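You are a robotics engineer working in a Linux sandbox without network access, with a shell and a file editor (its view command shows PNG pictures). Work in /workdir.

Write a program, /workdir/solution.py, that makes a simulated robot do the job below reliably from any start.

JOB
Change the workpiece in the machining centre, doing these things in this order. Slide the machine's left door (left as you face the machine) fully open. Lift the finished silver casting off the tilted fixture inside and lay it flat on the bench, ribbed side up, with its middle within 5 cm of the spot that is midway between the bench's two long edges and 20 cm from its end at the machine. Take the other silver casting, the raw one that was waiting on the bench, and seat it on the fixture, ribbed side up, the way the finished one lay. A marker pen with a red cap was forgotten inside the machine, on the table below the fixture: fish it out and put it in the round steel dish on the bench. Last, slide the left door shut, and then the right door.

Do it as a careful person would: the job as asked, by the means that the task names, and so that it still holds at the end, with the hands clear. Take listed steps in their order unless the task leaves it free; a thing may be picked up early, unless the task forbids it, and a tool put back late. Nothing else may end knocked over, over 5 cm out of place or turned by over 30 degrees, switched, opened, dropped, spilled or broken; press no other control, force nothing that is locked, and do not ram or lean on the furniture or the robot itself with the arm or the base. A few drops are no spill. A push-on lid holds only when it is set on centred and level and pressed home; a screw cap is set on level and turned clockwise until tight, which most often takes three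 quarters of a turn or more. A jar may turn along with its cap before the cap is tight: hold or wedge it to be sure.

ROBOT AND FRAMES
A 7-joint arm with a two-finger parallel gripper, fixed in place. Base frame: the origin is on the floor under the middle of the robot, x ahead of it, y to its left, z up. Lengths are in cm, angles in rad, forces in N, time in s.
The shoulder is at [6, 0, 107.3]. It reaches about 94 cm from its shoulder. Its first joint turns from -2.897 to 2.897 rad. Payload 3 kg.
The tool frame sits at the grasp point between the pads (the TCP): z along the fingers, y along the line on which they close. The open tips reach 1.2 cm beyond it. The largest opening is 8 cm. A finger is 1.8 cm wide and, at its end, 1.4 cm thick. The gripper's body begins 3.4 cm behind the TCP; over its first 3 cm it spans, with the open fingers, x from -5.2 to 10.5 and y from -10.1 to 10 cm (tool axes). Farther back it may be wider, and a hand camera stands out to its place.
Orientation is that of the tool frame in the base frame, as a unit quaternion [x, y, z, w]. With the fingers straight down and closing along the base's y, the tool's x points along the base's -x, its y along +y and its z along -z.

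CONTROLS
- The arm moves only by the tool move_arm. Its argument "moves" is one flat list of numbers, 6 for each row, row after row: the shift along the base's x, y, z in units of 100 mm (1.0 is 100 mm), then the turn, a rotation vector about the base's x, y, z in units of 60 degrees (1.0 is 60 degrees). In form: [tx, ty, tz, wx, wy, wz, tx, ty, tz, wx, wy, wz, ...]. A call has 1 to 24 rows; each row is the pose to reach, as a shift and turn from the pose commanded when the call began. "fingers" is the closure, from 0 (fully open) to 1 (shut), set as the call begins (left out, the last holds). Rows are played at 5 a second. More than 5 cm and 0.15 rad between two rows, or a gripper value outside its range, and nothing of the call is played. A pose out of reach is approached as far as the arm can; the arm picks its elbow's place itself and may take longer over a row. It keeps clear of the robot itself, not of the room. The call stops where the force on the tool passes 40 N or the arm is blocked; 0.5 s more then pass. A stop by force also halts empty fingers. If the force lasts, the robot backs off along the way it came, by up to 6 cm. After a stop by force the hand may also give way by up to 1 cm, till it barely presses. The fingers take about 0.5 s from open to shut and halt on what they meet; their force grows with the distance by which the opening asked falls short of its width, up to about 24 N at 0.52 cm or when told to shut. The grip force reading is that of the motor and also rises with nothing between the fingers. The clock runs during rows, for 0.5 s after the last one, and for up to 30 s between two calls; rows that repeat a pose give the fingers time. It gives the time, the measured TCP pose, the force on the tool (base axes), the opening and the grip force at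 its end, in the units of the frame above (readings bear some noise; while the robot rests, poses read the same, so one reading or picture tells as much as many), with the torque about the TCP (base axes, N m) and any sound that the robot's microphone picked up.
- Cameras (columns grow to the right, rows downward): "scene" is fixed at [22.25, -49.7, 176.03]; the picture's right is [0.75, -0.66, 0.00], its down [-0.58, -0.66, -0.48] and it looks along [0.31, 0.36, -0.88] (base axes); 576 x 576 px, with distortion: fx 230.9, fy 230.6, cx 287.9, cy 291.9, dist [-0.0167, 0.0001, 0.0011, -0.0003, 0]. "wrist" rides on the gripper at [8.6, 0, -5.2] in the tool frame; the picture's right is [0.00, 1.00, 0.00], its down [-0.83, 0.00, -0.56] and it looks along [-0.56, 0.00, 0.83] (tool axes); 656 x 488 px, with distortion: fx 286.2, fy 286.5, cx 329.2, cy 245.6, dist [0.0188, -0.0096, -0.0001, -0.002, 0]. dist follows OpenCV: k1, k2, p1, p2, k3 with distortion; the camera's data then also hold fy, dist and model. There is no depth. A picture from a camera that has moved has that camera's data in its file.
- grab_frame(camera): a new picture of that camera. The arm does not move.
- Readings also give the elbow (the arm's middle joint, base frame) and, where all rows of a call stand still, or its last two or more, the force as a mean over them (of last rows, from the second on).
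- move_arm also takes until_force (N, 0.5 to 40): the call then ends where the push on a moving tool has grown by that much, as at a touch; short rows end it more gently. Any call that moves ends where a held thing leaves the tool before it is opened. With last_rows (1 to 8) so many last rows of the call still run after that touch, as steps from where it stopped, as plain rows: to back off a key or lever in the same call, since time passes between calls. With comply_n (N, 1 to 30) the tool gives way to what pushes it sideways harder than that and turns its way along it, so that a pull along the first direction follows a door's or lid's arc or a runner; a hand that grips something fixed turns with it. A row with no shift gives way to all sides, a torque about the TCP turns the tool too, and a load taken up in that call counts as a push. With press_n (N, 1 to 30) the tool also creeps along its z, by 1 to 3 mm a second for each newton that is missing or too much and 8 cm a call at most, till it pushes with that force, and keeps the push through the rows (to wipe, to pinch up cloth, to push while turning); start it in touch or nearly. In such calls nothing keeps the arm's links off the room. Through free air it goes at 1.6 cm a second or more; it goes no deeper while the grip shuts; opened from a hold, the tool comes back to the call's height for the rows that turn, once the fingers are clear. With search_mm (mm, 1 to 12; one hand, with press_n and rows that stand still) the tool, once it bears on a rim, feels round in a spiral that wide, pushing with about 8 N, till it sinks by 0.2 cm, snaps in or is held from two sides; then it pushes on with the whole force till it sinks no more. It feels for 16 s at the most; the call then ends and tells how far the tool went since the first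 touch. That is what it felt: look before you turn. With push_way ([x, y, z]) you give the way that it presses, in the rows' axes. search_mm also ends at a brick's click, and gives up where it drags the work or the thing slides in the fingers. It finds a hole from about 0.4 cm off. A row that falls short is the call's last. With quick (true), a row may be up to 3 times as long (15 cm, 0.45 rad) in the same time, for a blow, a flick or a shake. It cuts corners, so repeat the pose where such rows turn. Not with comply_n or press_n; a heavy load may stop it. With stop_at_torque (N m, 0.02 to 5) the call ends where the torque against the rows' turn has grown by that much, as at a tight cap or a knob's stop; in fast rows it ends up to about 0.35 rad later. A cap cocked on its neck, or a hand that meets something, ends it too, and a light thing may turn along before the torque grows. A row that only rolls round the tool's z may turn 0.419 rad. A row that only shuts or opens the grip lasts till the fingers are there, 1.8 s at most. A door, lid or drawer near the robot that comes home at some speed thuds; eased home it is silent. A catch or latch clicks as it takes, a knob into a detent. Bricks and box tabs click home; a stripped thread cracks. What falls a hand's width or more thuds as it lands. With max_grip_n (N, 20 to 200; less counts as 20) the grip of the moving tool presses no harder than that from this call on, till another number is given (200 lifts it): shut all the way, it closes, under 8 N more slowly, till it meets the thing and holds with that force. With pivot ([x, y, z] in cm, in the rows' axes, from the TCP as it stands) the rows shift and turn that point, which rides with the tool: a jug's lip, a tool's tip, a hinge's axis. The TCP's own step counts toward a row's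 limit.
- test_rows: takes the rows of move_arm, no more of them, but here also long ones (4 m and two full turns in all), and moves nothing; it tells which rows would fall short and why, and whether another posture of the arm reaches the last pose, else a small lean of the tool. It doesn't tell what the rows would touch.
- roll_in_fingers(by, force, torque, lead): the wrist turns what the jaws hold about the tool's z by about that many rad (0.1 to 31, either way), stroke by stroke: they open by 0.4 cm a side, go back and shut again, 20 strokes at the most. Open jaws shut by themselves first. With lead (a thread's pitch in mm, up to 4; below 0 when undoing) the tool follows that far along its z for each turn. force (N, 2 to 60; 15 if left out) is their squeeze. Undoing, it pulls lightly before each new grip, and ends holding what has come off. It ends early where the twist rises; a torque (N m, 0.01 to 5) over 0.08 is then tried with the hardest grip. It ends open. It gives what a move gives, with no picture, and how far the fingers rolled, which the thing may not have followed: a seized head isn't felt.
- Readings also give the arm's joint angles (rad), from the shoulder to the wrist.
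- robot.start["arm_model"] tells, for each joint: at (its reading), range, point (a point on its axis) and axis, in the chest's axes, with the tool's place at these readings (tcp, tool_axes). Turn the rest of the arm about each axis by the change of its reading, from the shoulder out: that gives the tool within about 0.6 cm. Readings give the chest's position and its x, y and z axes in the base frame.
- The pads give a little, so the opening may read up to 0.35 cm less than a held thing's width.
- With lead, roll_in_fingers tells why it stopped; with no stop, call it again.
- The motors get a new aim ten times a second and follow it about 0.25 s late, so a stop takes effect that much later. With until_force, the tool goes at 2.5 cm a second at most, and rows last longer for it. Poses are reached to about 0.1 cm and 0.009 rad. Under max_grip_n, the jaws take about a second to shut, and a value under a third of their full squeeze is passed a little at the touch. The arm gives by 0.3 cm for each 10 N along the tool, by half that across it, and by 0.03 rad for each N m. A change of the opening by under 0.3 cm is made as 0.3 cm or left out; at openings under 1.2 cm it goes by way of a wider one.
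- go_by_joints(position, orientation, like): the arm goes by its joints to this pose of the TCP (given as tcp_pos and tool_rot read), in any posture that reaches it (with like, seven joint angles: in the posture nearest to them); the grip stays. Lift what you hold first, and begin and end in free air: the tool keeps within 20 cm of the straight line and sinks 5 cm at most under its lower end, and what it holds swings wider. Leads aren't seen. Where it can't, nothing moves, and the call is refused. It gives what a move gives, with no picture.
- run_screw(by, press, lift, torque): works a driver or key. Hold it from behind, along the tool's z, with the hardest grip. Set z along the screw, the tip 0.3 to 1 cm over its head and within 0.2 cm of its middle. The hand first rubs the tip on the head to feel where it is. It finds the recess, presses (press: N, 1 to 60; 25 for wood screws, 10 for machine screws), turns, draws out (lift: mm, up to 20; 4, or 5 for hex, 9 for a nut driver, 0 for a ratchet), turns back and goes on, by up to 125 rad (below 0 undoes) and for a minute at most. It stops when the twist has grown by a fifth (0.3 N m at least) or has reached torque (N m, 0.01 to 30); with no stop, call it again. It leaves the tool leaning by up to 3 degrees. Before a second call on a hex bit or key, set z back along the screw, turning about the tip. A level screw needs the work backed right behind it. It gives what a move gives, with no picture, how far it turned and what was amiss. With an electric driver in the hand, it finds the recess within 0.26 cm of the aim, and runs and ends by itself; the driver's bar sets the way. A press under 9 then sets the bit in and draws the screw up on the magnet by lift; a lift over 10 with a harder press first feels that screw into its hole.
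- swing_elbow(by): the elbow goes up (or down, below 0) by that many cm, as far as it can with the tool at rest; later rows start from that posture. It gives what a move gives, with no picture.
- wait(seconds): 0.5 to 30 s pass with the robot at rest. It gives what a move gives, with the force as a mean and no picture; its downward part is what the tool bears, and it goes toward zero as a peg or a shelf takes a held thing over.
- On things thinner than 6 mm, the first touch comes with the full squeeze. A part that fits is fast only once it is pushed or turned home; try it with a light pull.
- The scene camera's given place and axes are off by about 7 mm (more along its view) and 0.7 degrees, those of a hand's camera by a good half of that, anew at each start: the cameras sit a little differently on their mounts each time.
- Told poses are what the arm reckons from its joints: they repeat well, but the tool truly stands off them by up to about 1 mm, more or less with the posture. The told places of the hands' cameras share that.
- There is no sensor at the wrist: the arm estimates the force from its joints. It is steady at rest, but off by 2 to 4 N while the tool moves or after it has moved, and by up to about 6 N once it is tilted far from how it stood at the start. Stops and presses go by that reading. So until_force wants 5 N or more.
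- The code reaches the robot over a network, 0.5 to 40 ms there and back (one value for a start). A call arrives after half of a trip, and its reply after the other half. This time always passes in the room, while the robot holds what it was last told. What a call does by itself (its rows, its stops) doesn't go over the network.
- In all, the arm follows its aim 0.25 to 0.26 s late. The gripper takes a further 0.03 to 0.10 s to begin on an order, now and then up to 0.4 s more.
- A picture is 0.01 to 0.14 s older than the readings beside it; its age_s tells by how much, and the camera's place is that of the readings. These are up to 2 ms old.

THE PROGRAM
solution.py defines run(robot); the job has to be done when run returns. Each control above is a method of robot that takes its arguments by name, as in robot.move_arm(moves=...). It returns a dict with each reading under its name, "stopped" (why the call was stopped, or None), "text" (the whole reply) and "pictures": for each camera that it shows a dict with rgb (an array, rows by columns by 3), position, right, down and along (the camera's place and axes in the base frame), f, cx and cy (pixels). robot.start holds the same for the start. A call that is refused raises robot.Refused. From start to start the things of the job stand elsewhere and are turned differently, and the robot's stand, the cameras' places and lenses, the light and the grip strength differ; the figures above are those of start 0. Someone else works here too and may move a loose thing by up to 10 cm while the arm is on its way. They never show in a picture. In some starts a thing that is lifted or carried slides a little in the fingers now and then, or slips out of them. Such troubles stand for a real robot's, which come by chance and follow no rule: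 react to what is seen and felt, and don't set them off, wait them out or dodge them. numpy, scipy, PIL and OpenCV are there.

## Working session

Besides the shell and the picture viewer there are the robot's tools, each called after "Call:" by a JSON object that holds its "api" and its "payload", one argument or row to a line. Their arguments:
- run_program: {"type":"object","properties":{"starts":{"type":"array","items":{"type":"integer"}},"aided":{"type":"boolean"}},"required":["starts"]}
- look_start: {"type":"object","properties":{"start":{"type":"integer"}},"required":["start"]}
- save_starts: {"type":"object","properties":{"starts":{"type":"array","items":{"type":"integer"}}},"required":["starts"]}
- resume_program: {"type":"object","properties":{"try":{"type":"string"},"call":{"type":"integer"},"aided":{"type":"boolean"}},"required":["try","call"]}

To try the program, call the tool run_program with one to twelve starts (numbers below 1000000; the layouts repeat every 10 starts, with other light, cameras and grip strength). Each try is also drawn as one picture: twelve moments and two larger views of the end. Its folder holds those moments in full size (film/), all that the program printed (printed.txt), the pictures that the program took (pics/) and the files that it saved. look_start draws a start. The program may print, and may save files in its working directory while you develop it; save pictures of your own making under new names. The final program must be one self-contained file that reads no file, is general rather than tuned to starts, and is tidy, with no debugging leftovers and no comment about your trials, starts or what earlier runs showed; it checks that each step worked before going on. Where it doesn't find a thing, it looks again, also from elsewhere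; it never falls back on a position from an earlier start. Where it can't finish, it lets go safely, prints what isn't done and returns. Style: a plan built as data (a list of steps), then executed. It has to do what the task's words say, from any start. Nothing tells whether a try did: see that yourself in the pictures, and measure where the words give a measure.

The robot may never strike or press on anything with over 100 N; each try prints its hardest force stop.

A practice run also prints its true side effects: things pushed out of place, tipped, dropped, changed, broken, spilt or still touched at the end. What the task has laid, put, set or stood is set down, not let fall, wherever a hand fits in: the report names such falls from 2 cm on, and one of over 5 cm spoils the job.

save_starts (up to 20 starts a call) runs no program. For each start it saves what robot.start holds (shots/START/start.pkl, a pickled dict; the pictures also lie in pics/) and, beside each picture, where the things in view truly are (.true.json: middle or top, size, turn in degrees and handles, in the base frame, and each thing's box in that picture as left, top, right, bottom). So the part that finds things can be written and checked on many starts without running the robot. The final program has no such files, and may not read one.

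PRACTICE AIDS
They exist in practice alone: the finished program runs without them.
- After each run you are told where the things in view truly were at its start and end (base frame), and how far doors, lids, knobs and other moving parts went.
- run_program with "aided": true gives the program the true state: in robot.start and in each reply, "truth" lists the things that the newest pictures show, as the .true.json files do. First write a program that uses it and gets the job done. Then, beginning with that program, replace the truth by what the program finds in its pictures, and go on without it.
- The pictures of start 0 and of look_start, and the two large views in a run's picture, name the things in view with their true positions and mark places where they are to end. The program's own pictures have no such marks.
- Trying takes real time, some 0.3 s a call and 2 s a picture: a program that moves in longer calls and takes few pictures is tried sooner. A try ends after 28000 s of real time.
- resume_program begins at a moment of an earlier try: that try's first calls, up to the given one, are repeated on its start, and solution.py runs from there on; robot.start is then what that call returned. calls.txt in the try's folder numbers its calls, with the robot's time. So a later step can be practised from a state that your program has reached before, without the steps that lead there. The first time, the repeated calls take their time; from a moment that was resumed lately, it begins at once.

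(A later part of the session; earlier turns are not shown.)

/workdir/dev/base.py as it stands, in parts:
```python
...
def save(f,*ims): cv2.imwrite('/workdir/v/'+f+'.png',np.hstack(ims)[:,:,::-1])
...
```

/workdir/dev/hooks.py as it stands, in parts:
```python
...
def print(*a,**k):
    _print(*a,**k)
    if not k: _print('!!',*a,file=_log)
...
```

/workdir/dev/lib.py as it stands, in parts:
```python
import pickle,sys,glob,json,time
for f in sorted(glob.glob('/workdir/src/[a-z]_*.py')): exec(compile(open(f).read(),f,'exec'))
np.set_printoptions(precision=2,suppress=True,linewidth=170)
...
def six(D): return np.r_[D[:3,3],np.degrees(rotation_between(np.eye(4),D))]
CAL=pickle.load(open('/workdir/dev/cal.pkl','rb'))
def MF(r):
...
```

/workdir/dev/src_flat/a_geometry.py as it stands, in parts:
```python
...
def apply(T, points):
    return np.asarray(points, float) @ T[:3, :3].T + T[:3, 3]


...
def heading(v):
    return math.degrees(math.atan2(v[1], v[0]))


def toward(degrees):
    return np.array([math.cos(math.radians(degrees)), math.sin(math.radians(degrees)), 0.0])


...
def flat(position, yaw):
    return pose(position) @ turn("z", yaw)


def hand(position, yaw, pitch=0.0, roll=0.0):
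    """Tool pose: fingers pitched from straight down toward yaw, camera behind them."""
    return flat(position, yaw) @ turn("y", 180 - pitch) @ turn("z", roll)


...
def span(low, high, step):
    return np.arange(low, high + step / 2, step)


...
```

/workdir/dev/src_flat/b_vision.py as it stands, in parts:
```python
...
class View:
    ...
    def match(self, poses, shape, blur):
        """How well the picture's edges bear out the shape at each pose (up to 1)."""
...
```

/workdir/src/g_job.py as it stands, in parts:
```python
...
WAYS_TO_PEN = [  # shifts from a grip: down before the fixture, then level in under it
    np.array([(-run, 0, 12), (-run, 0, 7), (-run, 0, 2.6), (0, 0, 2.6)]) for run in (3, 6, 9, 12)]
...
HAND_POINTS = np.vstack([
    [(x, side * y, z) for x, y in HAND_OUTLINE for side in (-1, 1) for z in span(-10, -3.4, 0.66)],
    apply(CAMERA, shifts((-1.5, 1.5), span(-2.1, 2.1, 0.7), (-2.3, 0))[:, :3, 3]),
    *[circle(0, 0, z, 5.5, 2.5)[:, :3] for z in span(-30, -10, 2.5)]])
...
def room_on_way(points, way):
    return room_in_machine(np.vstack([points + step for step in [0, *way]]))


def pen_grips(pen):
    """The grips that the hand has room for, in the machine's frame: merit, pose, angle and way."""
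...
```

Call:
{"api": "run_program", "payload": {
  "starts": [20,21,22,23,24,25,26,27,28,29],
  "aided": true
}}

```text
start 20: the program ran to its end; ended at 457 s after 218 calls; force stops 0; side effects: none; picture: runs/039_start20/film.png
truly, at the start (base frame, cm): left machine door middle [62.4, 6.0, 145.3], slid to 0.0 (shut 0.0, open 44.8); timing cover casting middle [78.7, -37.9, 125.5], turned -135.0 degrees; robot bench top [36.4, 105.0, 72.0], turned -135.0 degrees; raw timing cover middle [19.1, 70.1, 73.5], turned -135.0 degrees; fixture seat top [79.3, -38.6, 124.3], turned -135.0 degrees; marker pen middle [57.6, -32.3, 92.9], turned 45.0 degrees; chip dish middle [47.4, 34.6, 74.1], turned -135.0 degrees; right machine door middle [-8.3, -64.7, 145.3], slid to 44.8 (shut 0.0, open 44.8)
truly, at the end (base frame, cm): left machine door middle [62.4, 6.0, 145.3], slid to -0.0 (shut 0.0, open 44.8); timing cover casting middle [60.3, 60.5, 73.5], turned -112.0 degrees; robot bench top [36.4, 105.0, 72.0], turned -135.0 degrees; raw timing cover middle [78.7, -37.9, 125.5], turned -135.0 degrees; fixture seat top [79.3, -38.6, 124.3], turned -135.0 degrees; chip dish middle [47.4, 34.6, 74.1], turned -135.0 degrees; right machine door middle [23.4, -33.0, 145.3], slid to -0.0 (shut 0.0, open 44.8)
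truly, parts that move: left machine door slides from 0 (shut) to 448 (open) mm: 0 at the start, 0 to 448 on the way, -0 at the end; right machine door slides from 0 (shut) to 448 (open) mm: 448 at the start, -0 to 448 on the way, -0 at the end; front fixture clamp turns from 0 (shut) to 72 (open) degrees: 72 at the start, 72 to 72 on the way, 72 at the end; front piston rod slides from 0 (shut) to 13 (open) mm: 13.3 at the start, 13.3 to 13.3 on the way, 13.3 at the end; right fixture clamp turns from 0 (shut) to 72 (open) degrees: 72 at the start, 72 to 72 on the way, 72 at the end; tilting fixture turns from 0 (shut) to 35 (open) degrees: 35 at the start, 35 to 35 on the way, 35 at the end; left fixture clamp turns from 0 (shut) to 72 (open) degrees: 72 at the start, 72 to 72 on the way, 72 at the end; right piston rod slides from 0 (shut) to 13 (open) mm: 13.3 at the start, 13.3 to 13.3 on the way, 13.3 at the end
The job is done.

start 21: the program ran to its end; ended at 383 s after 179 calls; force stops 0; side effects: none; picture: runs/039_start21/film.png
truly, at the start (base frame, cm): left machine door middle [62.4, 6.1, 145.3], slid to 0.0 (shut 0.0, open 44.8); timing cover casting middle [78.7, -37.8, 125.5], turned -135.0 degrees; robot bench top [36.4, 105.0, 72.0], turned -135.0 degrees; raw timing cover middle [26.0, 75.9, 73.5], turned -49.0 degrees; fixture seat top [79.3, -38.6, 124.3], turned -135.0 degrees; marker pen middle [55.6, -36.8, 92.9], turned -2.0 degrees; chip dish middle [47.4, 34.7, 74.1], turned -135.0 degrees; right machine door middle [-8.3, -64.7, 145.3], slid to 44.8 (shut 0.0, open 44.8)
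truly, at the end (base frame, cm): left machine door middle [94.1, 37.7, 145.3], slid to 44.8 (shut 0.0, open 44.8); timing cover casting middle [60.3, 60.6, 73.5], turned -112.0 degrees; raw timing cover middle [78.8, -37.8, 125.5], turned -135.0 degrees; fixture seat top [79.3, -38.6, 124.3], turned -135.0 degrees; marker pen middle [58.6, -42.1, 92.8], turned 1.0 degrees; chip dish middle [47.4, 34.7, 74.1], turned -135.0 degrees; right machine door middle [-8.3, -64.7, 145.3], slid to 44.8 (shut 0.0, open 44.8)
truly, parts that move: left machine door slides from 0 (shut) to 448 (open) mm: 0 at the start, 0 to 448 on the way, 448 at the end; right machine door slides from 0 (shut) to 448 (open) mm: 448 at the start, 448 to 448 on the way, 448 at the end; front fixture clamp turns from 0 (shut) to 72 (open) degrees: 72 at the start, 72 to 72 on the way, 72 at the end; front piston rod slides from 0 (shut) to 13 (open) mm: 13.3 at the start, 13.3 to 13.3 on the way, 13.3 at the end; right fixture clamp turns from 0 (shut) to 72 (open) degrees: 72 at the start, 72 to 72 on the way, 72 at the end; tilting fixture turns from 0 (shut) to 35 (open) degrees: 35 at the start, 35 to 35 on the way, 35 at the end; left fixture clamp turns from 0 (shut) to 72 (open) degrees: 72 at the start, 72 to 72 on the way, 72 at the end; right piston rod slides from 0 (shut) to 13 (open) mm: 13.3 at the start, 13.3 to 13.3 on the way, 13.3 at the end
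Trouble with 'put the pen in the dish': the fingers missed the pen
Trouble with 'put the pen in the dish': the hand has no room at the pen
Trouble with 'put the pen in the dish': the hand has no room at the pen
Trouble with 'put the pen in the dish': the hand has no room at the pen
Trouble with 'put the pen in the dish': the hand has no room at the pen
Not done: put the pen in the dish; shut the left door; shut the right door.

start 22: the program ran to its end; ended at 446 s after 208 calls; force stops 0; side effects: none; picture: runs/039_start22/film.png
truly, at the start (base frame, cm): left machine door middle [62.4, 13.1, 145.3], slid to 0.0 (shut 0.0, open 44.8); timing cover casting middle [78.7, -30.8, 125.5], turned -135.0 degrees; robot bench top [36.4, 112.1, 72.0], turned -135.0 degrees; raw timing cover middle [24.2, 80.7, 73.5], turned 39.0 degrees; fixture seat top [79.3, -31.5, 124.3], turned -135.0 degrees; marker pen middle [61.9, -24.0, 92.9], turned -86.0 degrees; chip dish middle [47.4, 41.7, 74.1], turned -135.0 degrees; right machine door middle [-8.3, -57.6, 145.3], slid to 44.8 (shut 0.0, open 44.8)
truly, at the end (base frame, cm): left machine door middle [62.4, 13.1, 145.3], slid to -0.0 (shut 0.0, open 44.8); timing cover casting middle [59.9, 67.8, 73.5], turned -137.0 degrees; robot bench top [36.4, 112.1, 72.0], turned -135.0 degrees; raw timing cover middle [78.7, -30.8, 125.5], turned -135.0 degrees; fixture seat top [79.3, -31.5, 124.3], turned -135.0 degrees; chip dish middle [47.4, 41.7, 74.1], turned -135.0 degrees; right machine door middle [23.4, -25.9, 145.3], slid to -0.0 (shut 0.0, open 44.8)
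truly, parts that move: left machine door slides from 0 (shut) to 448 (open) mm: 0 at the start, 0 to 448 on the way, -0 at the end; right machine door slides from 0 (shut) to 448 (open) mm: 448 at the start, -0 to 448 on the way, -0 at the end; front fixture clamp turns from 0 (shut) to 72 (open) degrees: 72 at the start, 72 to 72 on the way, 72 at the end; front piston rod slides from 0 (shut) to 13 (open) mm: 13.3 at the start, 13.3 to 13.3 on the way, 13.3 at the end; right fixture clamp turns from 0 (shut) to 72 (open) degrees: 72 at the start, 72 to 72 on the way, 72 at the end; tilting fixture turns from 0 (shut) to 35 (open) degrees: 35 at the start, 35 to 35 on the way, 35 at the end; left fixture clamp turns from 0 (shut) to 72 (open) degrees: 72 at the start, 72 to 72 on the way, 72 at the end; right piston rod slides from 0 (shut) to 13 (open) mm: 13.3 at the start, 13.3 to 13.3 on the way, 13.3 at the end
The job is done.

start 23: the program ran to its end; ended at 526 s after 247 calls; force stops 0; side effects: none; picture: runs/039_start23/film.png
truly, at the start (base frame, cm): left machine door middle [62.4, 13.1, 145.3], slid to 0.0 (shut 0.0, open 44.8); timing cover casting middle [78.7, -30.8, 125.5], turned -135.0 degrees; robot bench top [36.4, 112.1, 72.0], turned -135.0 degrees; raw timing cover middle [21.9, 80.5, 73.5], turned 52.0 degrees; fixture seat top [79.3, -31.5, 124.3], turned -135.0 degrees; marker pen middle [59.4, -22.8, 92.9], turned 93.0 degrees; chip dish middle [47.4, 41.7, 74.1], turned -135.0 degrees; right machine door middle [-8.3, -57.6, 145.3], slid to 44.8 (shut 0.0, open 44.8)
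truly, at the end (base frame, cm): left machine door middle [62.4, 13.1, 145.3], slid to -0.0 (shut 0.0, open 44.8); timing cover casting middle [59.5, 68.1, 73.5], turned -126.0 degrees; robot bench top [36.4, 112.1, 72.0], turned -135.0 degrees; raw timing cover middle [78.7, -30.8, 125.5], turned -135.0 degrees; fixture seat top [79.3, -31.5, 124.3], turned -135.0 degrees; chip dish middle [47.4, 41.7, 74.1], turned -135.0 degrees; right machine door middle [23.4, -25.9, 145.3], slid to -0.0 (shut 0.0, open 44.8)
truly, parts that move: left machine door slides from 0 (shut) to 448 (open) mm: 0 at the start, 0 to 448 on the way, -0 at the end; right machine door slides from 0 (shut) to 448 (open) mm: 448 at the start, -0 to 448 on the way, -0 at the end; front fixture clamp turns from 0 (shut) to 72 (open) degrees: 72 at the start, 72 to 72 on the way, 72 at the end; front piston rod slides from 0 (shut) to 13 (open) mm: 13.3 at the start, 13.3 to 13.3 on the way, 13.3 at the end; right fixture clamp turns from 0 (shut) to 72 (open) degrees: 72 at the start, 72 to 72 on the way, 72 at the end; tilting fixture turns from 0 (shut) to 35 (open) degrees: 35 at the start, 35 to 35 on the way, 35 at the end; left fixture clamp turns from 0 (shut) to 72 (open) degrees: 72 at the start, 72 to 72 on the way, 72 at the end; right piston rod slides from 0 (shut) to 13 (open) mm: 13.3 at the start, 13.3 to 13.3 on the way, 13.3 at the end
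Trouble with 'put the pen in the dish': the fingers missed the pen
The job is done.

start 24: the program ran to its end; ended at 431 s after 198 calls; force stops 0; side effects: none; picture: runs/039_start24/film.png
truly, at the start (base frame, cm): left machine door middle [62.4, 13.1, 145.3], slid to 0.0 (shut 0.0, open 44.8); timing cover casting middle [78.7, -30.8, 125.5], turned -135.0 degrees; robot bench top [36.4, 112.1, 72.0], turned -135.0 degrees; raw timing cover middle [19.1, 77.2, 73.5], turned -135.0 degrees; fixture seat top [79.3, -31.5, 124.3], turned -135.0 degrees; marker pen middle [69.9, -16.8, 92.9], turned 178.0 degrees; chip dish middle [47.4, 41.7, 74.1], turned -135.0 degrees; right machine door middle [-8.3, -57.6, 145.3], slid to 44.8 (shut 0.0, open 44.8); front fixture clamp middle [61.2, -23.5, 117.7], turned to 72.0 degrees (shut 0.0, open 72.0)
truly, at the end (base frame, cm): left machine door middle [62.4, 13.1, 145.3], slid to -0.0 (shut 0.0, open 44.8); timing cover casting middle [60.5, 67.1, 73.5], turned -148.0 degrees; robot bench top [36.4, 112.1, 72.0], turned -135.0 degrees; raw timing cover middle [78.7, -30.8, 125.5], turned -135.0 degrees; fixture seat top [79.3, -31.5, 124.3], turned -135.0 degrees; chip dish middle [47.4, 41.7, 74.1], turned -135.0 degrees; right machine door middle [23.4, -25.9, 145.3], slid to -0.0 (shut 0.0, open 44.8)
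truly, parts that move: left machine door slides from 0 (shut) to 448 (open) mm: 0 at the start, 0 to 448 on the way, -0 at the end; right machine door slides from 0 (shut) to 448 (open) mm: 448 at the start, -0 to 448 on the way, -0 at the end; front fixture clamp turns from 0 (shut) to 72 (open) degrees: 72 at the start, 72 to 72 on the way, 72 at the end; front piston rod slides from 0 (shut) to 13 (open) mm: 13.3 at the start, 13.3 to 13.3 on the way, 13.3 at the end; right fixture clamp turns from 0 (shut) to 72 (open) degrees: 72 at the start, 72 to 72 on the way, 72 at the end; tilting fixture turns from 0 (shut) to 35 (open) degrees: 35 at the start, 35 to 35 on the way, 35 at the end; left fixture clamp turns from 0 (shut) to 72 (open) degrees: 72 at the start, 72 to 72 on the way, 72 at the end; right piston rod slides from 0 (shut) to 13 (open) mm: 13.3 at the start, 13.3 to 13.3 on the way, 13.3 at the end
The job is done.

start 25: the program ran to its end; ended at 467 s after 224 calls; force stops 0; side effects: none; picture: runs/039_start25/film.png
truly, at the start (base frame, cm): left machine door middle [62.4, 13.1, 145.3], slid to 0.0 (shut 0.0, open 44.8); timing cover casting middle [78.7, -30.8, 125.5], turned -135.0 degrees; robot bench top [36.4, 112.1, 72.0], turned -135.0 degrees; raw timing cover middle [19.1, 77.2, 73.5], turned -135.0 degrees; fixture seat top [79.3, -31.5, 124.3], turned -135.0 degrees; marker pen middle [62.6, -21.0, 92.9], turned -114.0 degrees; chip dish middle [47.4, 41.7, 74.1], turned -135.0 degrees; right machine door middle [-8.3, -57.6, 145.3], slid to 44.8 (shut 0.0, open 44.8)
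truly, at the end (base frame, cm): left machine door middle [62.4, 13.1, 145.3], slid to -0.0 (shut 0.0, open 44.8); raw timing cover middle [78.8, -30.8, 125.5], turned -135.0 degrees; fixture seat top [79.3, -31.5, 124.3], turned -135.0 degrees; right machine door middle [23.4, -25.9, 145.3], slid to -0.0 (shut 0.0, open 44.8)
truly, parts that move: left machine door slides from 0 (shut) to 448 (open) mm: 0 at the start, 0 to 448 on the way, -0 at the end; right machine door slides from 0 (shut) to 448 (open) mm: 448 at the start, -0 to 448 on the way, -0 at the end; front fixture clamp turns from 0 (shut) to 72 (open) degrees: 72 at the start, 72 to 72 on the way, 72 at the end; front piston rod slides from 0 (shut) to 13 (open) mm: 13.3 at the start, 13.3 to 13.3 on the way, 13.3 at the end; right fixture clamp turns from 0 (shut) to 72 (open) degrees: 72 at the start, 72 to 72 on the way, 72 at the end; tilting fixture turns from 0 (shut) to 35 (open) degrees: 35 at the start, 35 to 35 on the way, 35 at the end; left fixture clamp turns from 0 (shut) to 72 (open) degrees: 72 at the start, 72 to 72 on the way, 72 at the end; right piston rod slides from 0 (shut) to 13 (open) mm: 13.3 at the start, 13.3 to 13.3 on the way, 13.3 at the end
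The job is done.

start 26: the program ran to its end; ended at 456 s after 212 calls; force stops 0; side effects: none; picture: runs/039_start26/film.png
truly, at the start (base frame, cm): left machine door middle [62.4, 13.1, 145.3], slid to 0.0 (shut 0.0, open 44.8); timing cover casting middle [78.7, -30.8, 125.5], turned -135.0 degrees; robot bench top [36.4, 112.1, 72.0], turned -135.0 degrees; raw timing cover middle [25.7, 82.0, 73.5], turned -39.0 degrees; fixture seat top [79.3, -31.5, 124.3], turned -135.0 degrees; marker pen middle [67.3, -18.0, 92.9], turned -2.0 degrees; chip dish middle [47.4, 41.7, 74.1], turned -135.0 degrees; right machine door middle [-8.3, -57.6, 145.3], slid to 44.8 (shut 0.0, open 44.8)
truly, at the end (base frame, cm): left machine door middle [62.4, 13.1, 145.3], slid to -0.0 (shut 0.0, open 44.8); timing cover casting middle [59.6, 67.9, 73.5], turned -126.0 degrees; robot bench top [36.4, 112.1, 72.0], turned -135.0 degrees; raw timing cover middle [78.7, -30.8, 125.5], turned -135.0 degrees; fixture seat top [79.3, -31.5, 124.3], turned -135.0 degrees; chip dish middle [47.4, 41.7, 74.1], turned -135.0 degrees; right machine door middle [23.4, -25.9, 145.3], slid to -0.0 (shut 0.0, open 44.8)
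truly, parts that move: left machine door slides from 0 (shut) to 448 (open) mm: 0 at the start, 0 to 448 on the way, -0 at the end; right machine door slides from 0 (shut) to 448 (open) mm: 448 at the start, -0 to 448 on the way, -0 at the end; front fixture clamp turns from 0 (shut) to 72 (open) degrees: 72 at the start, 72 to 72 on the way, 72 at the end; front piston rod slides from 0 (shut) to 13 (open) mm: 13.3 at the start, 13.3 to 13.3 on the way, 13.3 at the end; right fixture clamp turns from 0 (shut) to 72 (open) degrees: 72 at the start, 72 to 72 on the way, 72 at the end; tilting fixture turns from 0 (shut) to 35 (open) degrees: 35 at the start, 35 to 35 on the way, 35 at the end; left fixture clamp turns from 0 (shut) to 72 (open) degrees: 72 at the start, 72 to 72 on the way, 72 at the end; right piston rod slides from 0 (shut) to 13 (open) mm: 13.3 at the start, 13.3 to 13.3 on the way, 13.3 at the end
The job is done.

start 27: the program ran to its end; ended at 425 s after 199 calls; force stops 0; side effects: none; picture: runs/039_start27/film.png
truly, at the start (base frame, cm): left machine door middle [62.4, 6.1, 145.3], slid to 0.0 (shut 0.0, open 44.8); timing cover casting middle [78.7, -37.8, 125.5], turned -135.0 degrees; robot bench top [36.4, 105.0, 72.0], turned -135.0 degrees; raw timing cover middle [19.1, 70.1, 73.5], turned -135.0 degrees; fixture seat top [79.3, -38.6, 124.3], turned -135.0 degrees; marker pen middle [62.6, -30.5, 92.9], turned -87.0 degrees; chip dish middle [47.4, 34.7, 74.1], turned -135.0 degrees; right machine door middle [-8.3, -64.7, 145.3], slid to 44.8 (shut 0.0, open 44.8)
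truly, at the end (base frame, cm): left machine door middle [62.4, 6.1, 145.3], slid to -0.0 (shut 0.0, open 44.8); timing cover casting middle [60.4, 60.5, 73.5], turned -122.0 degrees; raw timing cover middle [78.7, -37.8, 125.5], turned -135.0 degrees; fixture seat top [79.3, -38.6, 124.3], turned -135.0 degrees; chip dish middle [47.4, 34.7, 74.1], turned -135.0 degrees; right machine door middle [23.4, -33.0, 145.3], slid to -0.0 (shut 0.0, open 44.8)
truly, parts that move: left machine door slides from 0 (shut) to 448 (open) mm: 0 at the start, 0 to 448 on the way, -0 at the end; right machine door slides from 0 (shut) to 448 (open) mm: 448 at the start, -0 to 448 on the way, -0 at the end; front fixture clamp turns from 0 (shut) to 72 (open) degrees: 72 at the start, 72 to 72 on the way, 72 at the end; front piston rod slides from 0 (shut) to 13 (open) mm: 13.3 at the start, 13.3 to 13.3 on the way, 13.3 at the end; right fixture clamp turns from 0 (shut) to 72 (open) degrees: 72 at the start, 72 to 72 on the way, 72 at the end; tilting fixture turns from 0 (shut) to 35 (open) degrees: 35 at the start, 35 to 35 on the way, 35 at the end; left fixture clamp turns from 0 (shut) to 72 (open) degrees: 72 at the start, 72 to 72 on the way, 72 at the end; right piston rod slides from 0 (shut) to 13 (open) mm: 13.3 at the start, 13.3 to 13.3 on the way, 13.3 at the end
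The job is done.

start 28: the program ran to its end; ended at 422 s after 197 calls; force stops 0; side effects: none; picture: runs/039_start28/film.png
truly, at the start (base frame, cm): left machine door middle [62.4, 6.1, 145.3], slid to 0.0 (shut 0.0, open 44.8); timing cover casting middle [78.7, -37.8, 125.5], turned -135.0 degrees; robot bench top [36.4, 105.0, 72.0], turned -135.0 degrees; raw timing cover middle [19.1, 70.1, 73.5], turned -135.0 degrees; fixture seat top [79.3, -38.6, 124.3], turned -135.0 degrees; marker pen middle [69.2, -24.8, 92.9], turned 127.0 degrees; chip dish middle [47.4, 34.7, 74.1], turned -135.0 degrees; right machine door middle [-8.3, -64.7, 145.3], slid to 44.8 (shut 0.0, open 44.8)
truly, at the end (base frame, cm): left machine door middle [62.4, 6.1, 145.3], slid to -0.0 (shut 0.0, open 44.8); timing cover casting middle [60.7, 60.8, 73.5], turned -112.0 degrees; raw timing cover middle [78.7, -37.8, 125.5], turned -135.0 degrees; fixture seat top [79.3, -38.6, 124.3], turned -135.0 degrees; marker pen middle [47.4, 34.8, 76.3], turned 136.0 degrees; chip dish middle [47.3, 34.7, 74.1], turned -135.0 degrees; right machine door middle [23.4, -33.0, 145.3], slid to -0.0 (shut 0.0, open 44.8)
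truly, parts that move: left machine door slides from 0 (shut) to 448 (open) mm: 0 at the start, 0 to 448 on the way, -0 at the end; right machine door slides from 0 (shut) to 448 (open) mm: 448 at the start, -0 to 448 on the way, -0 at the end; front fixture clamp turns from 0 (shut) to 72 (open) degrees: 72 at the start, 72 to 72 on the way, 72 at the end; front piston rod slides from 0 (shut) to 13 (open) mm: 13.3 at the start, 13.3 to 13.3 on the way, 13.3 at the end; right fixture clamp turns from 0 (shut) to 72 (open) degrees: 72 at the start, 72 to 72 on the way, 72 at the end; tilting fixture turns from 0 (shut) to 35 (open) degrees: 35 at the start, 35 to 35 on the way, 35 at the end; left fixture clamp turns from 0 (shut) to 72 (open) degrees: 72 at the start, 72 to 72 on the way, 72 at the end; right piston rod slides from 0 (shut) to 13 (open) mm: 13.3 at the start, 13.3 to 13.3 on the way, 13.3 at the end
The job is done.

start 29: the program ran to its end; ended at 447 s after 215 calls; force stops 0; side effects: none; picture: runs/039_start29/film.png
truly, at the start (base frame, cm): left machine door middle [62.4, 6.0, 145.3], slid to 0.0 (shut 0.0, open 44.8); timing cover casting middle [78.7, -37.9, 125.5], turned -135.0 degrees; robot bench top [36.4, 105.0, 72.0], turned -135.0 degrees; raw timing cover middle [19.1, 70.1, 73.5], turned -135.0 degrees; fixture seat top [79.3, -38.6, 124.3], turned -135.0 degrees; marker pen middle [50.9, -37.9, 92.9], turned -127.0 degrees; chip dish middle [47.4, 34.6, 74.1], turned -135.0 degrees; right machine door middle [-8.3, -64.7, 145.3], slid to 44.8 (shut 0.0, open 44.8)
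truly, at the end (base frame, cm): left machine door middle [62.4, 6.0, 145.3], slid to -0.0 (shut 0.0, open 44.8); timing cover casting middle [60.4, 60.7, 73.5], turned -112.0 degrees; raw timing cover middle [78.7, -37.8, 125.5], turned -135.0 degrees; fixture seat top [79.3, -38.6, 124.3], turned -135.0 degrees; marker pen middle [47.4, 34.8, 76.4], turned -45.0 degrees; chip dish middle [47.4, 34.6, 74.1], turned -135.0 degrees; right machine door middle [23.4, -33.0, 145.3], slid to -0.0 (shut 0.0, open 44.8)
truly, parts that move: left machine door slides from 0 (shut) to 448 (open) mm: 0 at the start, 0 to 447.7 on the way, -0 at the end; right machine door slides from 0 (shut) to 448 (open) mm: 448 at the start, -0 to 448 on the way, -0 at the end; front fixture clamp turns from 0 (shut) to 72 (open) degrees: 72 at the start, 72 to 72 on the way, 72 at the end; front piston rod slides from 0 (shut) to 13 (open) mm: 13.3 at the start, 13.3 to 13.3 on the way, 13.3 at the end; right fixture clamp turns from 0 (shut) to 72 (open) degrees: 72 at the start, 72 to 72 on the way, 72 at the end; tilting fixture turns from 0 (shut) to 35 (open) degrees: 35 at the start, 35 to 35 on the way, 35 at the end; left fixture clamp turns from 0 (shut) to 72 (open) degrees: 72 at the start, 72 to 72 on the way, 72 at the end; right piston rod slides from 0 (shut) to 13 (open) mm: 13.3 at the start, 13.3 to 13.3 on the way, 13.3 at the end
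The job is done.
```

```bash
cd /workdir; sed -n '/== put the pen/,$p' runs/039_start21/log.txt | cut -c1-130 | grep -v picture | grep -v ' wait ' | head -50; echo; sed -n '/== put the pen/,/== shut the left/p' runs/039_start23/log.txt | grep -E 'truth|lower|!!|find_pen' | cut -c1-130 | head -40
```

```text
== put the pen in the dish | call 119
  #120 move_ t=270.3 [29.66, -0.43, 129.99] F [-0.4, -2.2, 0.3] w 2.61 0.1 q [-0.1 -0.9  0.1  2.2  0.   1.8 -0.1] el [-45. -29. 13
  #121 move_ t=273.5 [52.67, -23.28, 118.66] F [-0.4, 0.8, 1.8] w 2.61 0.1 q [-0.4 -0.2 -0.   2.1 -0.1  1.1  0.4] el [-29. -17. 14
    > find_pen T[ 55.84 -36.7   92.9 ] yaw -1.0 tilt 0.0 | 1.52
  #124 move_ t=276.2 [52.65, -23.26, 118.66] F [0.0, 0.2, 2.4] w 8.0 0.2 q [-0.4 -0.2 -0.   2.1 -0.1  1.1  0.4] el [-29. -17. 140.
  #125 move_ t=279.6 [51.52, -34.52, 105.66] F [-2.5, 0.2, 0.8] w 8.0 0.0 q [-0.4 -0.1 -0.3  2.3  0.3  0.5 -0.5] el [-23. -16. 139
    > find_pen T[ 56.39 -36.57  92.9 ] yaw -2.0 tilt 0.0 | 1.37
    lower [30.91 -8.32 93.65] yaw 25 pitch 25 run -3 room 2.5
      truth: marker pen [58.6, -42.0, 92.8] 1.0 54
  #128 move_ t=283.7 [52.08, -34.44, 96.24] F [-1.9, -0.9, 0.4] w 8.0 0.1 q [-0.4  0.1 -0.2  2.4  0.5  0.3 -0.7] el [-17. -13. 138
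  #129 move_ t=285.6 [54.16, -36.53, 96.34] F [-1.2, -2.2, 0.2] w 8.0 0.0 q [-0.4  0.2 -0.2  2.3  0.5  0.3 -0.8] el [-15. -13. 137
  #130 move_ t=287.4 [54.17, -36.52, 94.95] F [0.3, -0.8, 0.0] w 8.0 0.0 q [-0.4  0.2 -0.2  2.3  0.6  0.3 -0.8] el [-15. -12. 136.
  #131 move_ t=288.7 [54.17, -36.51, 94.95] F [-0.1, -0.7, -0.5] w 4.1 0.1 q [-0.4  0.2 -0.2  2.3  0.6  0.3 -0.8] el [-15. -12. 13
  #132 move_ t=290.1 [54.17, -36.52, 94.95] F [-1.8, -1.0, -0.4] w 3.71 0.1 q [-0.4  0.2 -0.2  2.3  0.6  0.3 -0.8] el [-15. -13. 1
  #133 move_ t=291.2 [54.17, -36.52, 94.95] F [-2.1, -1.1, -0.2] w 3.3 0.0 q [-0.4  0.2 -0.2  2.3  0.6  0.3 -0.8] el [-15. -13. 13
  #134 move_ t=292.3 [54.17, -36.52, 94.95] F [-2.0, -0.9, -0.4] w 2.9 0.0 q [-0.4  0.2 -0.2  2.3  0.6  0.3 -0.8] el [-15. -13. 13
  #135 move_ t=293.7 [54.17, -36.52, 94.95] F [-1.8, -0.9, -0.5] w 2.5 0.0 q [-0.4  0.2 -0.2  2.3  0.6  0.3 -0.8] el [-15. -13. 13
  #136 move_ t=295.0 [54.17, -36.52, 94.95] F [-2.1, -0.9, -0.4] w 0.0 17.6 q [-0.4  0.2 -0.2  2.3  0.6  0.3 -0.8] el [-15. -13. 1
!! Trouble with 'put the pen in the dish': the fingers missed the pen
  #138 move_ t=297.6 [54.18, -36.54, 96.32] F [-2.8, -1.9, 0.0] w 0.0 17.0 q [-0.4  0.2 -0.2  2.3  0.5  0.3 -0.7] el [-15. -13. 13
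  #139 move_ t=299.3 [52.08, -34.45, 96.23] F [-1.1, -1.1, 0.4] w 0.0 17.2 q [-0.4  0.1 -0.3  2.4  0.5  0.3 -0.7] el [-17. -13. 13
  #140 move_ t=302.1 [51.5, -34.51, 105.68] F [-3.0, 0.7, 0.2] w 0.0 17.2 q [-0.4 -0.1 -0.3  2.3  0.3  0.5 -0.5] el [-23. -16. 139
  #141 move_ t=305.8 [52.69, -23.21, 118.66] F [-0.4, -2.4, 0.9] w 0.0 17.0 q [-0.4 -0.2 -0.1  2.1 -0.1  1.1  0.4] el [-29. -17. 1
  #142 move_ t=309.6 [41.1, -11.86, 124.32] F [-0.7, 0.1, 1.5] w 0.0 17.3 q [-0.3 -0.6 -0.   2.3 -0.1  1.4  0.1] el [-40. -23. 138
  #143 move_ t=313.4 [29.71, -0.44, 130.04] F [1.1, -0.2, 0.2] w 0.0 17.5 q [-0.1 -0.9  0.   2.2  0.   1.8 -0. ] el [-45. -29. 133
  #144 move_ t=315.0 [29.63, -0.38, 129.96] F [0.5, -1.5, 3.3] w 0.0 17.9 q [-0.1 -0.9  0.   2.2  0.   1.8 -0. ] el [-45. -29. 133
  #145 move_ t=318.1 [52.68, -23.28, 118.71] F [-0.5, -2.3, 0.8] w 0.0 17.9 q [-0.4 -0.2 -0.1  2.1 -0.1  1.1  0.4] el [-28. -17. 1
    > find_pen T[ 58.84 -41.96  92.9 ] yaw 3.0 tilt 0.0 | 1.61
  #148 move_ t=320.8 [52.67, -23.26, 118.7] F [-0.6, -2.6, 0.8] w 8.0 0.1 q [-0.4 -0.2 -0.1  2.1 -0.1  1.1  0.4] el [-29. -17. 140
!! Trouble with 'put the pen in the dish': the hand has no room at the pen
  #150 move_ t=323.6 [52.67, -23.26, 118.71] F [-0.5, -2.5, 0.7] w 8.0 0.2 q [-0.4 -0.2 -0.1  2.1 -0.1  1.1  0.4] el [-29. -17. 14
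  #151 move_ t=327.4 [41.14, -11.82, 124.28] F [-0.4, -2.5, 2.2] w 8.0 0.1 q [-0.3 -0.6 -0.   2.3 -0.1  1.4  0.1] el [-40. -23. 13
  #152 move_ t=331.1 [29.69, -0.38, 130.0] F [0.0, 0.4, 2.5] w 8.0 0.0 q [-0.1 -0.9  0.   2.2  0.   1.8 -0.1] el [-45. -29. 133.] 
  #153 move_ t=332.6 [29.59, -0.34, 130.0] F [0.3, 0.0, 1.3] w 8.0 0.1 q [-0.1 -0.9  0.   2.2  0.   1.8 -0.1] el [-45. -29. 133.] 
  #154 move_ t=335.8 [52.63, -23.36, 118.74] F [0.8, -0.4, 1.4] w 8.0 0.2 q [-0.4 -0.2 -0.1  2.1 -0.1  1.1  0.4] el [-28. -17. 140
    > find_pen T[ 58.84 -42.    92.9 ] yaw 3.0 tilt 0.0 | 1.63
  #157 move_ t=338.1 [52.61, -23.34, 118.71] F [-0.6, -0.8, 1.1] w 8.0 0.1 q [-0.4 -0.2 -0.1  2.1 -0.1  1.1  0.4] el [-29. -17. 14
!! Trouble with 'put the pen in the dish': the hand has no room at the pen
  #159 move_ t=340.9 [52.61, -23.34, 118.71] F [-0.6, -0.9, 1.0] w 8.0 0.1 q [-0.4 -0.2 -0.1  2.1 -0.1  1.1  0.4] el [-29. -17. 14
  #160 move_ t=344.6 [41.1, -11.84, 124.31] F [0.5, -1.5, 0.0] w 8.0 0.1 q [-0.3 -0.6 -0.   2.3 -0.1  1.4  0.1] el [-40. -23. 138.
  #161 move_ t=348.4 [29.6, -0.29, 130.05] F [0.0, -0.2, 1.1] w 8.0 0.1 q [-0.1 -0.9  0.   2.2  0.   1.8 -0. ] el [-45. -29. 133.]
  #162 move_ t=349.9 [29.66, -0.37, 130.05] F [-0.3, 1.3, 0.7] w 8.0 0.1 q [-0.1 -0.9  0.   2.2  0.   1.8 -0. ] el [-45. -29. 133.
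  #163 move_ t=353.1 [52.66, -23.37, 118.66] F [-1.3, 0.1, 1.1] w 8.0 0.0 q [-0.4 -0.2 -0.1  2.1 -0.1  1.1  0.4] el [-29. -17. 140
    > find_pen T[ 58.87 -41.98  92.9 ] yaw 3.0 tilt 0.0 | 1.63
  #166 move_ t=355.4 [52.65, -23.35, 118.65] F [-1.0, -0.7, 1.8] w 8.0 0.1 q [-0.4 -0.2 -0.1  2.1 -0.1  1.1  0.4] el [-29. -17. 14
!! Trouble with 'put the pen in the dish': the hand has no room at the pen
  #168 move_ t=358.2 [52.65, -23.35, 118.65] F [-0.9, -0.5, 1.7] w 8.0 0.0 q [-0.4 -0.2 -0.1  2.1 -0.1  1.1  0.4] el [-29. -17. 14
  #169 move_ t=361.9 [41.19, -11.82, 124.34] F [-0.2, -2.0, 0.4] w 8.0 0.2 q [-0.3 -0.6 -0.   2.3 -0.1  1.4  0.1] el [-40. -22. 13
  #170 move_ t=365.6 [29.64, -0.38, 130.06] F [1.3, -1.8, -0.3] w 8.0 0.1 q [-0.1 -0.9  0.   2.2  0.   1.8 -0.1] el [-45. -29. 133
  #171 move_ t=367.2 [29.63, -0.42, 129.98] F [0.5, -0.2, 0.8] w 8.0 0.0 q [-0.1 -0.9  0.   2.2  0.   1.8 -0.1] el [-45. -29. 133.

    > find_pen T[ 59.4 -23.2  92.9] yaw 92.0 tilt 0.0 | 1.37
    > find_pen T[ 59.46 -22.31  92.9 ] yaw 94.0 tilt 0.0 | 1.20
    lower [28.02  2.   93.65] yaw -30 pitch 35 run -3 room 3.1
      truth: marker pen [62.9, -29.7, 92.9] 88.0 0
!! Trouble with 'put the pen in the dish': the fingers missed the pen
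    > find_pen T[ 62.81 -30.15  92.9 ] yaw 88.0 tilt 0.0 | 1.40
    lower [34.73  2.26 93.65] yaw 0 pitch 35 run -12 room 0.3
      truth: marker pen [62.8, -29.6, 92.8] 93.0 54
      truth: marker pen [60.9, -27.9, 93.0] 94.0 31
    > find_pen T[ 61.08 -27.43  92.9 ] yaw 96.0 tilt 0.0 | 1.13
    > find_pen T[ 61.04 -27.52  92.9 ] yaw 95.0 tilt 0.0 | 1.16
    lower [32.72 -0.69 93.65] yaw -15 pitch 35 run -9 room 1.6
      truth: marker pen [61.2, -27.8, 92.9] 95.0 18
      truth: marker pen [61.8, -27.8, 92.9] 110.0 18
      truth: marker pen [62.3, -27.5, 93.0] 122.0 33
      truth: marker pen [62.2, -27.6, 95.4] 122.0 33
      truth: marker pen [55.9, -21.2, 95.6] 122.0 33
      truth: marker pen [55.9, -21.1, 104.9] 122.0 34
      truth: marker pen [54.3, -17.5, 117.0] 137.0 40
      truth: marker pen [31.3, 7.4, 127.9] -162.0 47
      truth: marker pen [46.6, 23.3, 132.8] -148.0 47
      truth: marker pen [41.7, 36.2, 102.5] -133.0 44
      truth: marker pen [47.2, 42.1, 85.8] 137.0 33
      truth: marker pen [47.4, 42.0, 78.8] 137.0 33
      truth: marker pen [47.5, 42.0, 76.8] 137.0 33
      truth: marker pen [47.5, 41.9, 76.4] 137.0 36
    > find_pen T[47.59 42.09 76.2 ] yaw 136.0 tilt 0.0 | 1.16
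```

```bash
cd /workdir; cat > dev/t30.py <<'E'
import glob,re,math
import numpy as np
for f in sorted(glob.glob('/workdir/runs/*/log.txt')):
    L=open(f).read().split('\n'); 
    for name in ('marker pen','raw timing cover'):
        first=None
        for i,l in enumerate(L):
            if 'truth: '+name in l:
                m=re.findall(r'-?\d+\.?\d*',l); p=np.array(list(map(float,m[:4])))
                nxt=[x for x in L[i:i+4] if re.match(r'\s+#\d+ move',x)]
                if nxt:
                    t=np.array(list(map(float,re.findall(r'-?\d+\.?\d*',nxt[0].split('[')[1].split(']')[0]))))
                    w=re.search(r' w ([\d.]+)',nxt[0]).group(1)
                    if np.linalg.norm(t-p[:3])>5.5 and float(w)>2.2: print(f.split('/')[-2],name,p,'tcp',t,w)
                break
E
python3 dev/t30.py
```

```text
020_start8 marker pen [ 65.2 -32.9  92.8 139. ] tcp [ 63.95 -19.01  96.26] 8.0
029_start15 marker pen [  61.3  -29.2   92.9 -114. ] tcp [ 59.16 -15.18  96.26] 7.98
039_start21 marker pen [ 58.6 -42.   92.8   1. ] tcp [ 52.08 -34.44  96.24] 8.0
039_start23 marker pen [ 62.9 -29.7  92.9  88. ] tcp [ 57.21 -18.03  96.24] 8.0
```

```bash
cd /workdir; cat dev/lib.py | head -30; cat > dev/t31.py <<'E'
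import sys; sys.path.insert(0,'/workdir/dev')
import glob,numpy as np
exec(''.join(open(f).read() for f in sorted(glob.glob('/workdir/src/[a-z]_*.py'))))
# deepest TCP and finger by yaw, pitch and Y
for pitch in (30,35,38):
  for Y in (-14,-12,-10,-6,2,10,20):
    row=[]
    for yaw in span(-30,30,10):
        best=np.nan
        for X in span(28,37,0.1):
            T=hand([X,Y,93.65],yaw,pitch)
            if room_on_way(apply(T,HAND_POINTS),WAYS_TO_PEN[-1])>0.15: best=X
        row.append(best)
    print(pitch,Y,np.round(row,1))
E
python3 dev/t31.py
```

```text
import pickle,sys,glob,json,time
for f in sorted(glob.glob('/workdir/src/[a-z]_*.py')): exec(compile(open(f).read(),f,'exec'))
np.set_printoptions(precision=2,suppress=True,linewidth=170)
L=lambda f:pickle.load(open('/workdir/runs/'+f+'.pkl','rb'))
def six(D): return np.r_[D[:3,3],np.degrees(rotation_between(np.eye(4),D))]
CAL=pickle.load(open('/workdir/dev/cal.pkl','rb'))
def MF(r):
    c=L(r+'/w005')['truth']['timing cover casting']['centre']
    return flat([c[0],c[1],0],-45)@shift(-49.2,-8.05)
def V(r,i):
    p=L(r+'/w%03d'%i); return View(p,p['width']).corrected(CAL[r][1] if r in CAL else p['mount'])
def ortho(v,T,half,ppc):
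    g=(np.arange(int(2*half*ppc))+0.5)/ppc-half
    X,Y=np.meshgrid(g,-g); P=apply(T,np.dstack([X,Y,0*X]))
    return v.sample(v.rgb,v.project(P))
def show(S,name='a'): cv2.imwrite('/workdir/v/%s.png'%name,np.clip(S,0,255)[:,:,::-1].astype(np.uint8))
30 -14 [nan nan nan nan nan nan nan]
30 -12 [31.8 33.5 34.1 34.3  nan  nan  nan]
30 -10 [31.7 32.9 34.1 34.3 34.1 33.5  nan]
30 -6 [30.9 31.8 32.5 33.1 34.1 33.5 31.8]
30 2 [30.9 31.8 32.3 32.4 32.3 31.8 30.9]
30 10 [31.8 33.5 34.1 33.1 32.5 31.8 30.9]
30 20 [31.8 33.5 34.1 34.3 34.1 33.5 31.8]
35 -14 [nan nan nan nan nan nan nan]
35 -12 [32.1 33.8 34.6 34.8  nan  nan  nan]
35 -10 [32.1 33.8 34.6 34.8 34.6 33.8  nan]
35 -6 [32.1 33.8 34.6 34.8 34.6 33.8 32.1]
35 2 [32.1 33.8 34.5 34.8 34.5 33.8 32.1]
35 10 [32.1 33.8 34.6 34.8 34.6 33.8 32.1]
35 20 [32.1 33.8 34.6 34.8 34.6 33.8 32.1]
38 -14 [nan nan nan nan nan nan nan]
38 -12 [32.3 33.9 34.6 35.   nan  nan  nan]
38 -10 [32.3 33.9 34.6 35.  34.6 33.9  nan]
38 -6 [32.3 33.9 34.6 35.  34.6 33.9 32.3]
38 2 [32.3 33.9 34.6 35.  34.6 33.9 32.3]
38 10 [32.3 33.9 34.6 35.  34.6 33.9 32.3]
38 20 [32.3 33.9 34.6 35.  34.6 33.9 32.3]
```

```bash
cd /workdir; cat > dev/t32.py <<'E'
import sys; sys.path.insert(0,'/workdir/dev')
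from lib import *
P=[(30.3,-2.9,90),(32.1,-7.5,43),(32.5,1.0,-41),(29.9,0.06,-42),(33.1,11.7,43),(30.9,3.6,-69),(32.1,9,43),(32.6,1.9,-42),(33.2,10.6,-8),(29.5,-11.6,-82)]
rng=np.random.default_rng(0); out=[]
while len(out)<240:
    k=rng.integers(10); x,y,a=P[k]; r=rng.uniform(5,10); t=rng.uniform(0,360); a=a+rng.uniform(-12,12)
    pen=flat(np.array([x,y,92.9])+r*toward(t),a)
    inward=pen[:3,0]*np.sign(pen[0,0]); end=pen[:3,3]-6.75*inward; far=pen[:3,3]+6.75*inward
    if end[0]<25.5 or min(end[1],far[1])<-22: continue
    g=bool(pen_grips(pen))
    rk=any(room_on_way(apply(hand(end+[d,0,.75],0,35),HAND_POINTS),WAYS_TO_PEN[-1])>0.15 for d in span(.4,2.4,.2)) and pen[0,3]>31
    out.append((k,*pen[:2,3],heading(inward),*end[:2],g,rk))
out=np.array(out,float); np.save('/workdir/dev/mc.npy',out)
print('grip',out[:,6].mean(),'rake only',((out[:,6]==0)&(out[:,7]>0)).mean(),'none',((out[:,6]+out[:,7])==0).mean())
for o in out[(out[:,6]+out[:,7])==0]: print(np.round(o[:6],1))
E
python3 dev/t32.py
```

```text
grip 0.5375 rake only 0.20416666666666666 none 0.25833333333333336
[ 6.  39.8  4.3 45.6 35.1 -0.5]
[  9.   36.6 -14.7 -74.4  34.8  -8.2]
[  1.   39.   -7.6  54.5  35.1 -13.1]
[  8.   41.2   6.4 -13.6  34.6   8. ]
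[  7.   41.4   5.8 -33.8  35.8   9.5]
[  5.   38.8   1.5 -72.1  36.7   8. ]
[  0.   34.9  -9.4  81.5  33.9 -16.1]
[  5.   36.8  -0.2 -80.   35.7   6.5]
[  5.   38.9   0.7 -78.   37.5   7.3]
[  2.   41.2   4.4 -43.9  36.3   9.1]
[ 4.  40.5 10.6 49.6 36.1  5.5]
[  2.   40.6  -1.2 -30.8  34.8   2.3]
[  1.   38.  -11.2  44.5  33.2 -16. ]
[ 4.  41.9 10.5 45.2 37.1  5.7]
[  0.   32.2 -10.2  80.2  31.  -16.9]
[ 4.  40.2  7.4 32.6 34.5  3.8]
[  9.   37.5  -6.7 -77.   36.   -0.2]
[  5.   36.1  -3.4 -77.7  34.7   3.2]
[ 4.  40.6  7.2 42.4 35.6  2.6]
[  9.   36.7  -8.  -88.1  36.5  -1.3]
[ 0.  38.   3.3 88.9 37.9 -3.5]
[ 6.  39.6 13.5 41.2 34.5  9.1]
[  9.   35.1 -13.9  88.3  34.9 -20.6]
[  0.   31.4  -8.9  82.1  30.4 -15.6]
[  5.   38.3  -2.2 -79.8  37.1   4.5]
[  9.   38.3 -15.  -87.7  38.   -8.2]
[  0.   39.5  -5.2 -87.5  39.2   1.5]
[  7.   40.    1.9 -35.4  34.5   5.8]
[  5.   39.8   4.9 -72.   37.8  11.3]
[ 4.  39.4 11.9 48.3 34.9  6.9]
[ 0.  39.9 -1.4 82.4 39.  -8.1]
[ 4.  41.5 16.  31.2 35.7 12.5]
[  0.   37.2  -4.2  79.7  36.  -10.8]
[  0.   37.5  -8.8 -89.8  37.5  -2.1]
[  1.   35.6 -13.9  43.6  30.7 -18.6]
[  9.   36.   -5.3  89.   35.9 -12.1]
[  1.   38.5 -10.   39.4  33.3 -14.3]
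[  1.   39.3 -13.1  36.4  33.9 -17.1]
[ 4.  39.2 12.7 46.8 34.6  7.7]
[  0.   36.3 -10.2 -89.2  36.2  -3.5]
[  2.   40.4   2.4 -44.8  35.6   7.2]
[  0.   33.   -9.3  84.7  32.4 -16. ]
[ 6.  38.7 11.  54.1 34.7  5.5]
[  5.   36.5  -3.6 -78.4  35.2   3. ]
[ 1.  40.3 -3.1 40.2 35.1 -7.5]
[  0.   34.6   0.8 -89.5  34.5   7.6]
[  1.   32.8 -13.   31.5  27.  -16.5]
[  0.   36.3   3.9 -81.2  35.2  10.6]
[  3.   38.7   1.  -50.9  34.4   6.3]
[  9.   38.6 -13.9  86.8  38.2 -20.7]
[  9.   37.8  -8.9 -87.5  37.5  -2.1]
[ 8.  42.4 10.7  1.4 35.7 10.6]
[ 4.  40.8 10.5 49.8 36.5  5.4]
[  2.   41.3   5.5 -52.4  37.2  10.9]
[  1.   35.7 -13.   54.1  31.8 -18.5]
[  1.   32.7 -16.8  39.3  27.5 -21.1]
[  9.   35.3  -4.7  88.   35.1 -11.4]
[  0.   32.3  -8.2  86.   31.9 -15. ]
[  0.   37.6  -0.2 -88.8  37.5   6.5]
[  0.   35.8 -10.8 -78.7  34.5  -4.2]
[  9.   38.4 -11.7  87.9  38.1 -18.5]
[ 4.  40.1  6.8 52.5 36.   1.5]
```

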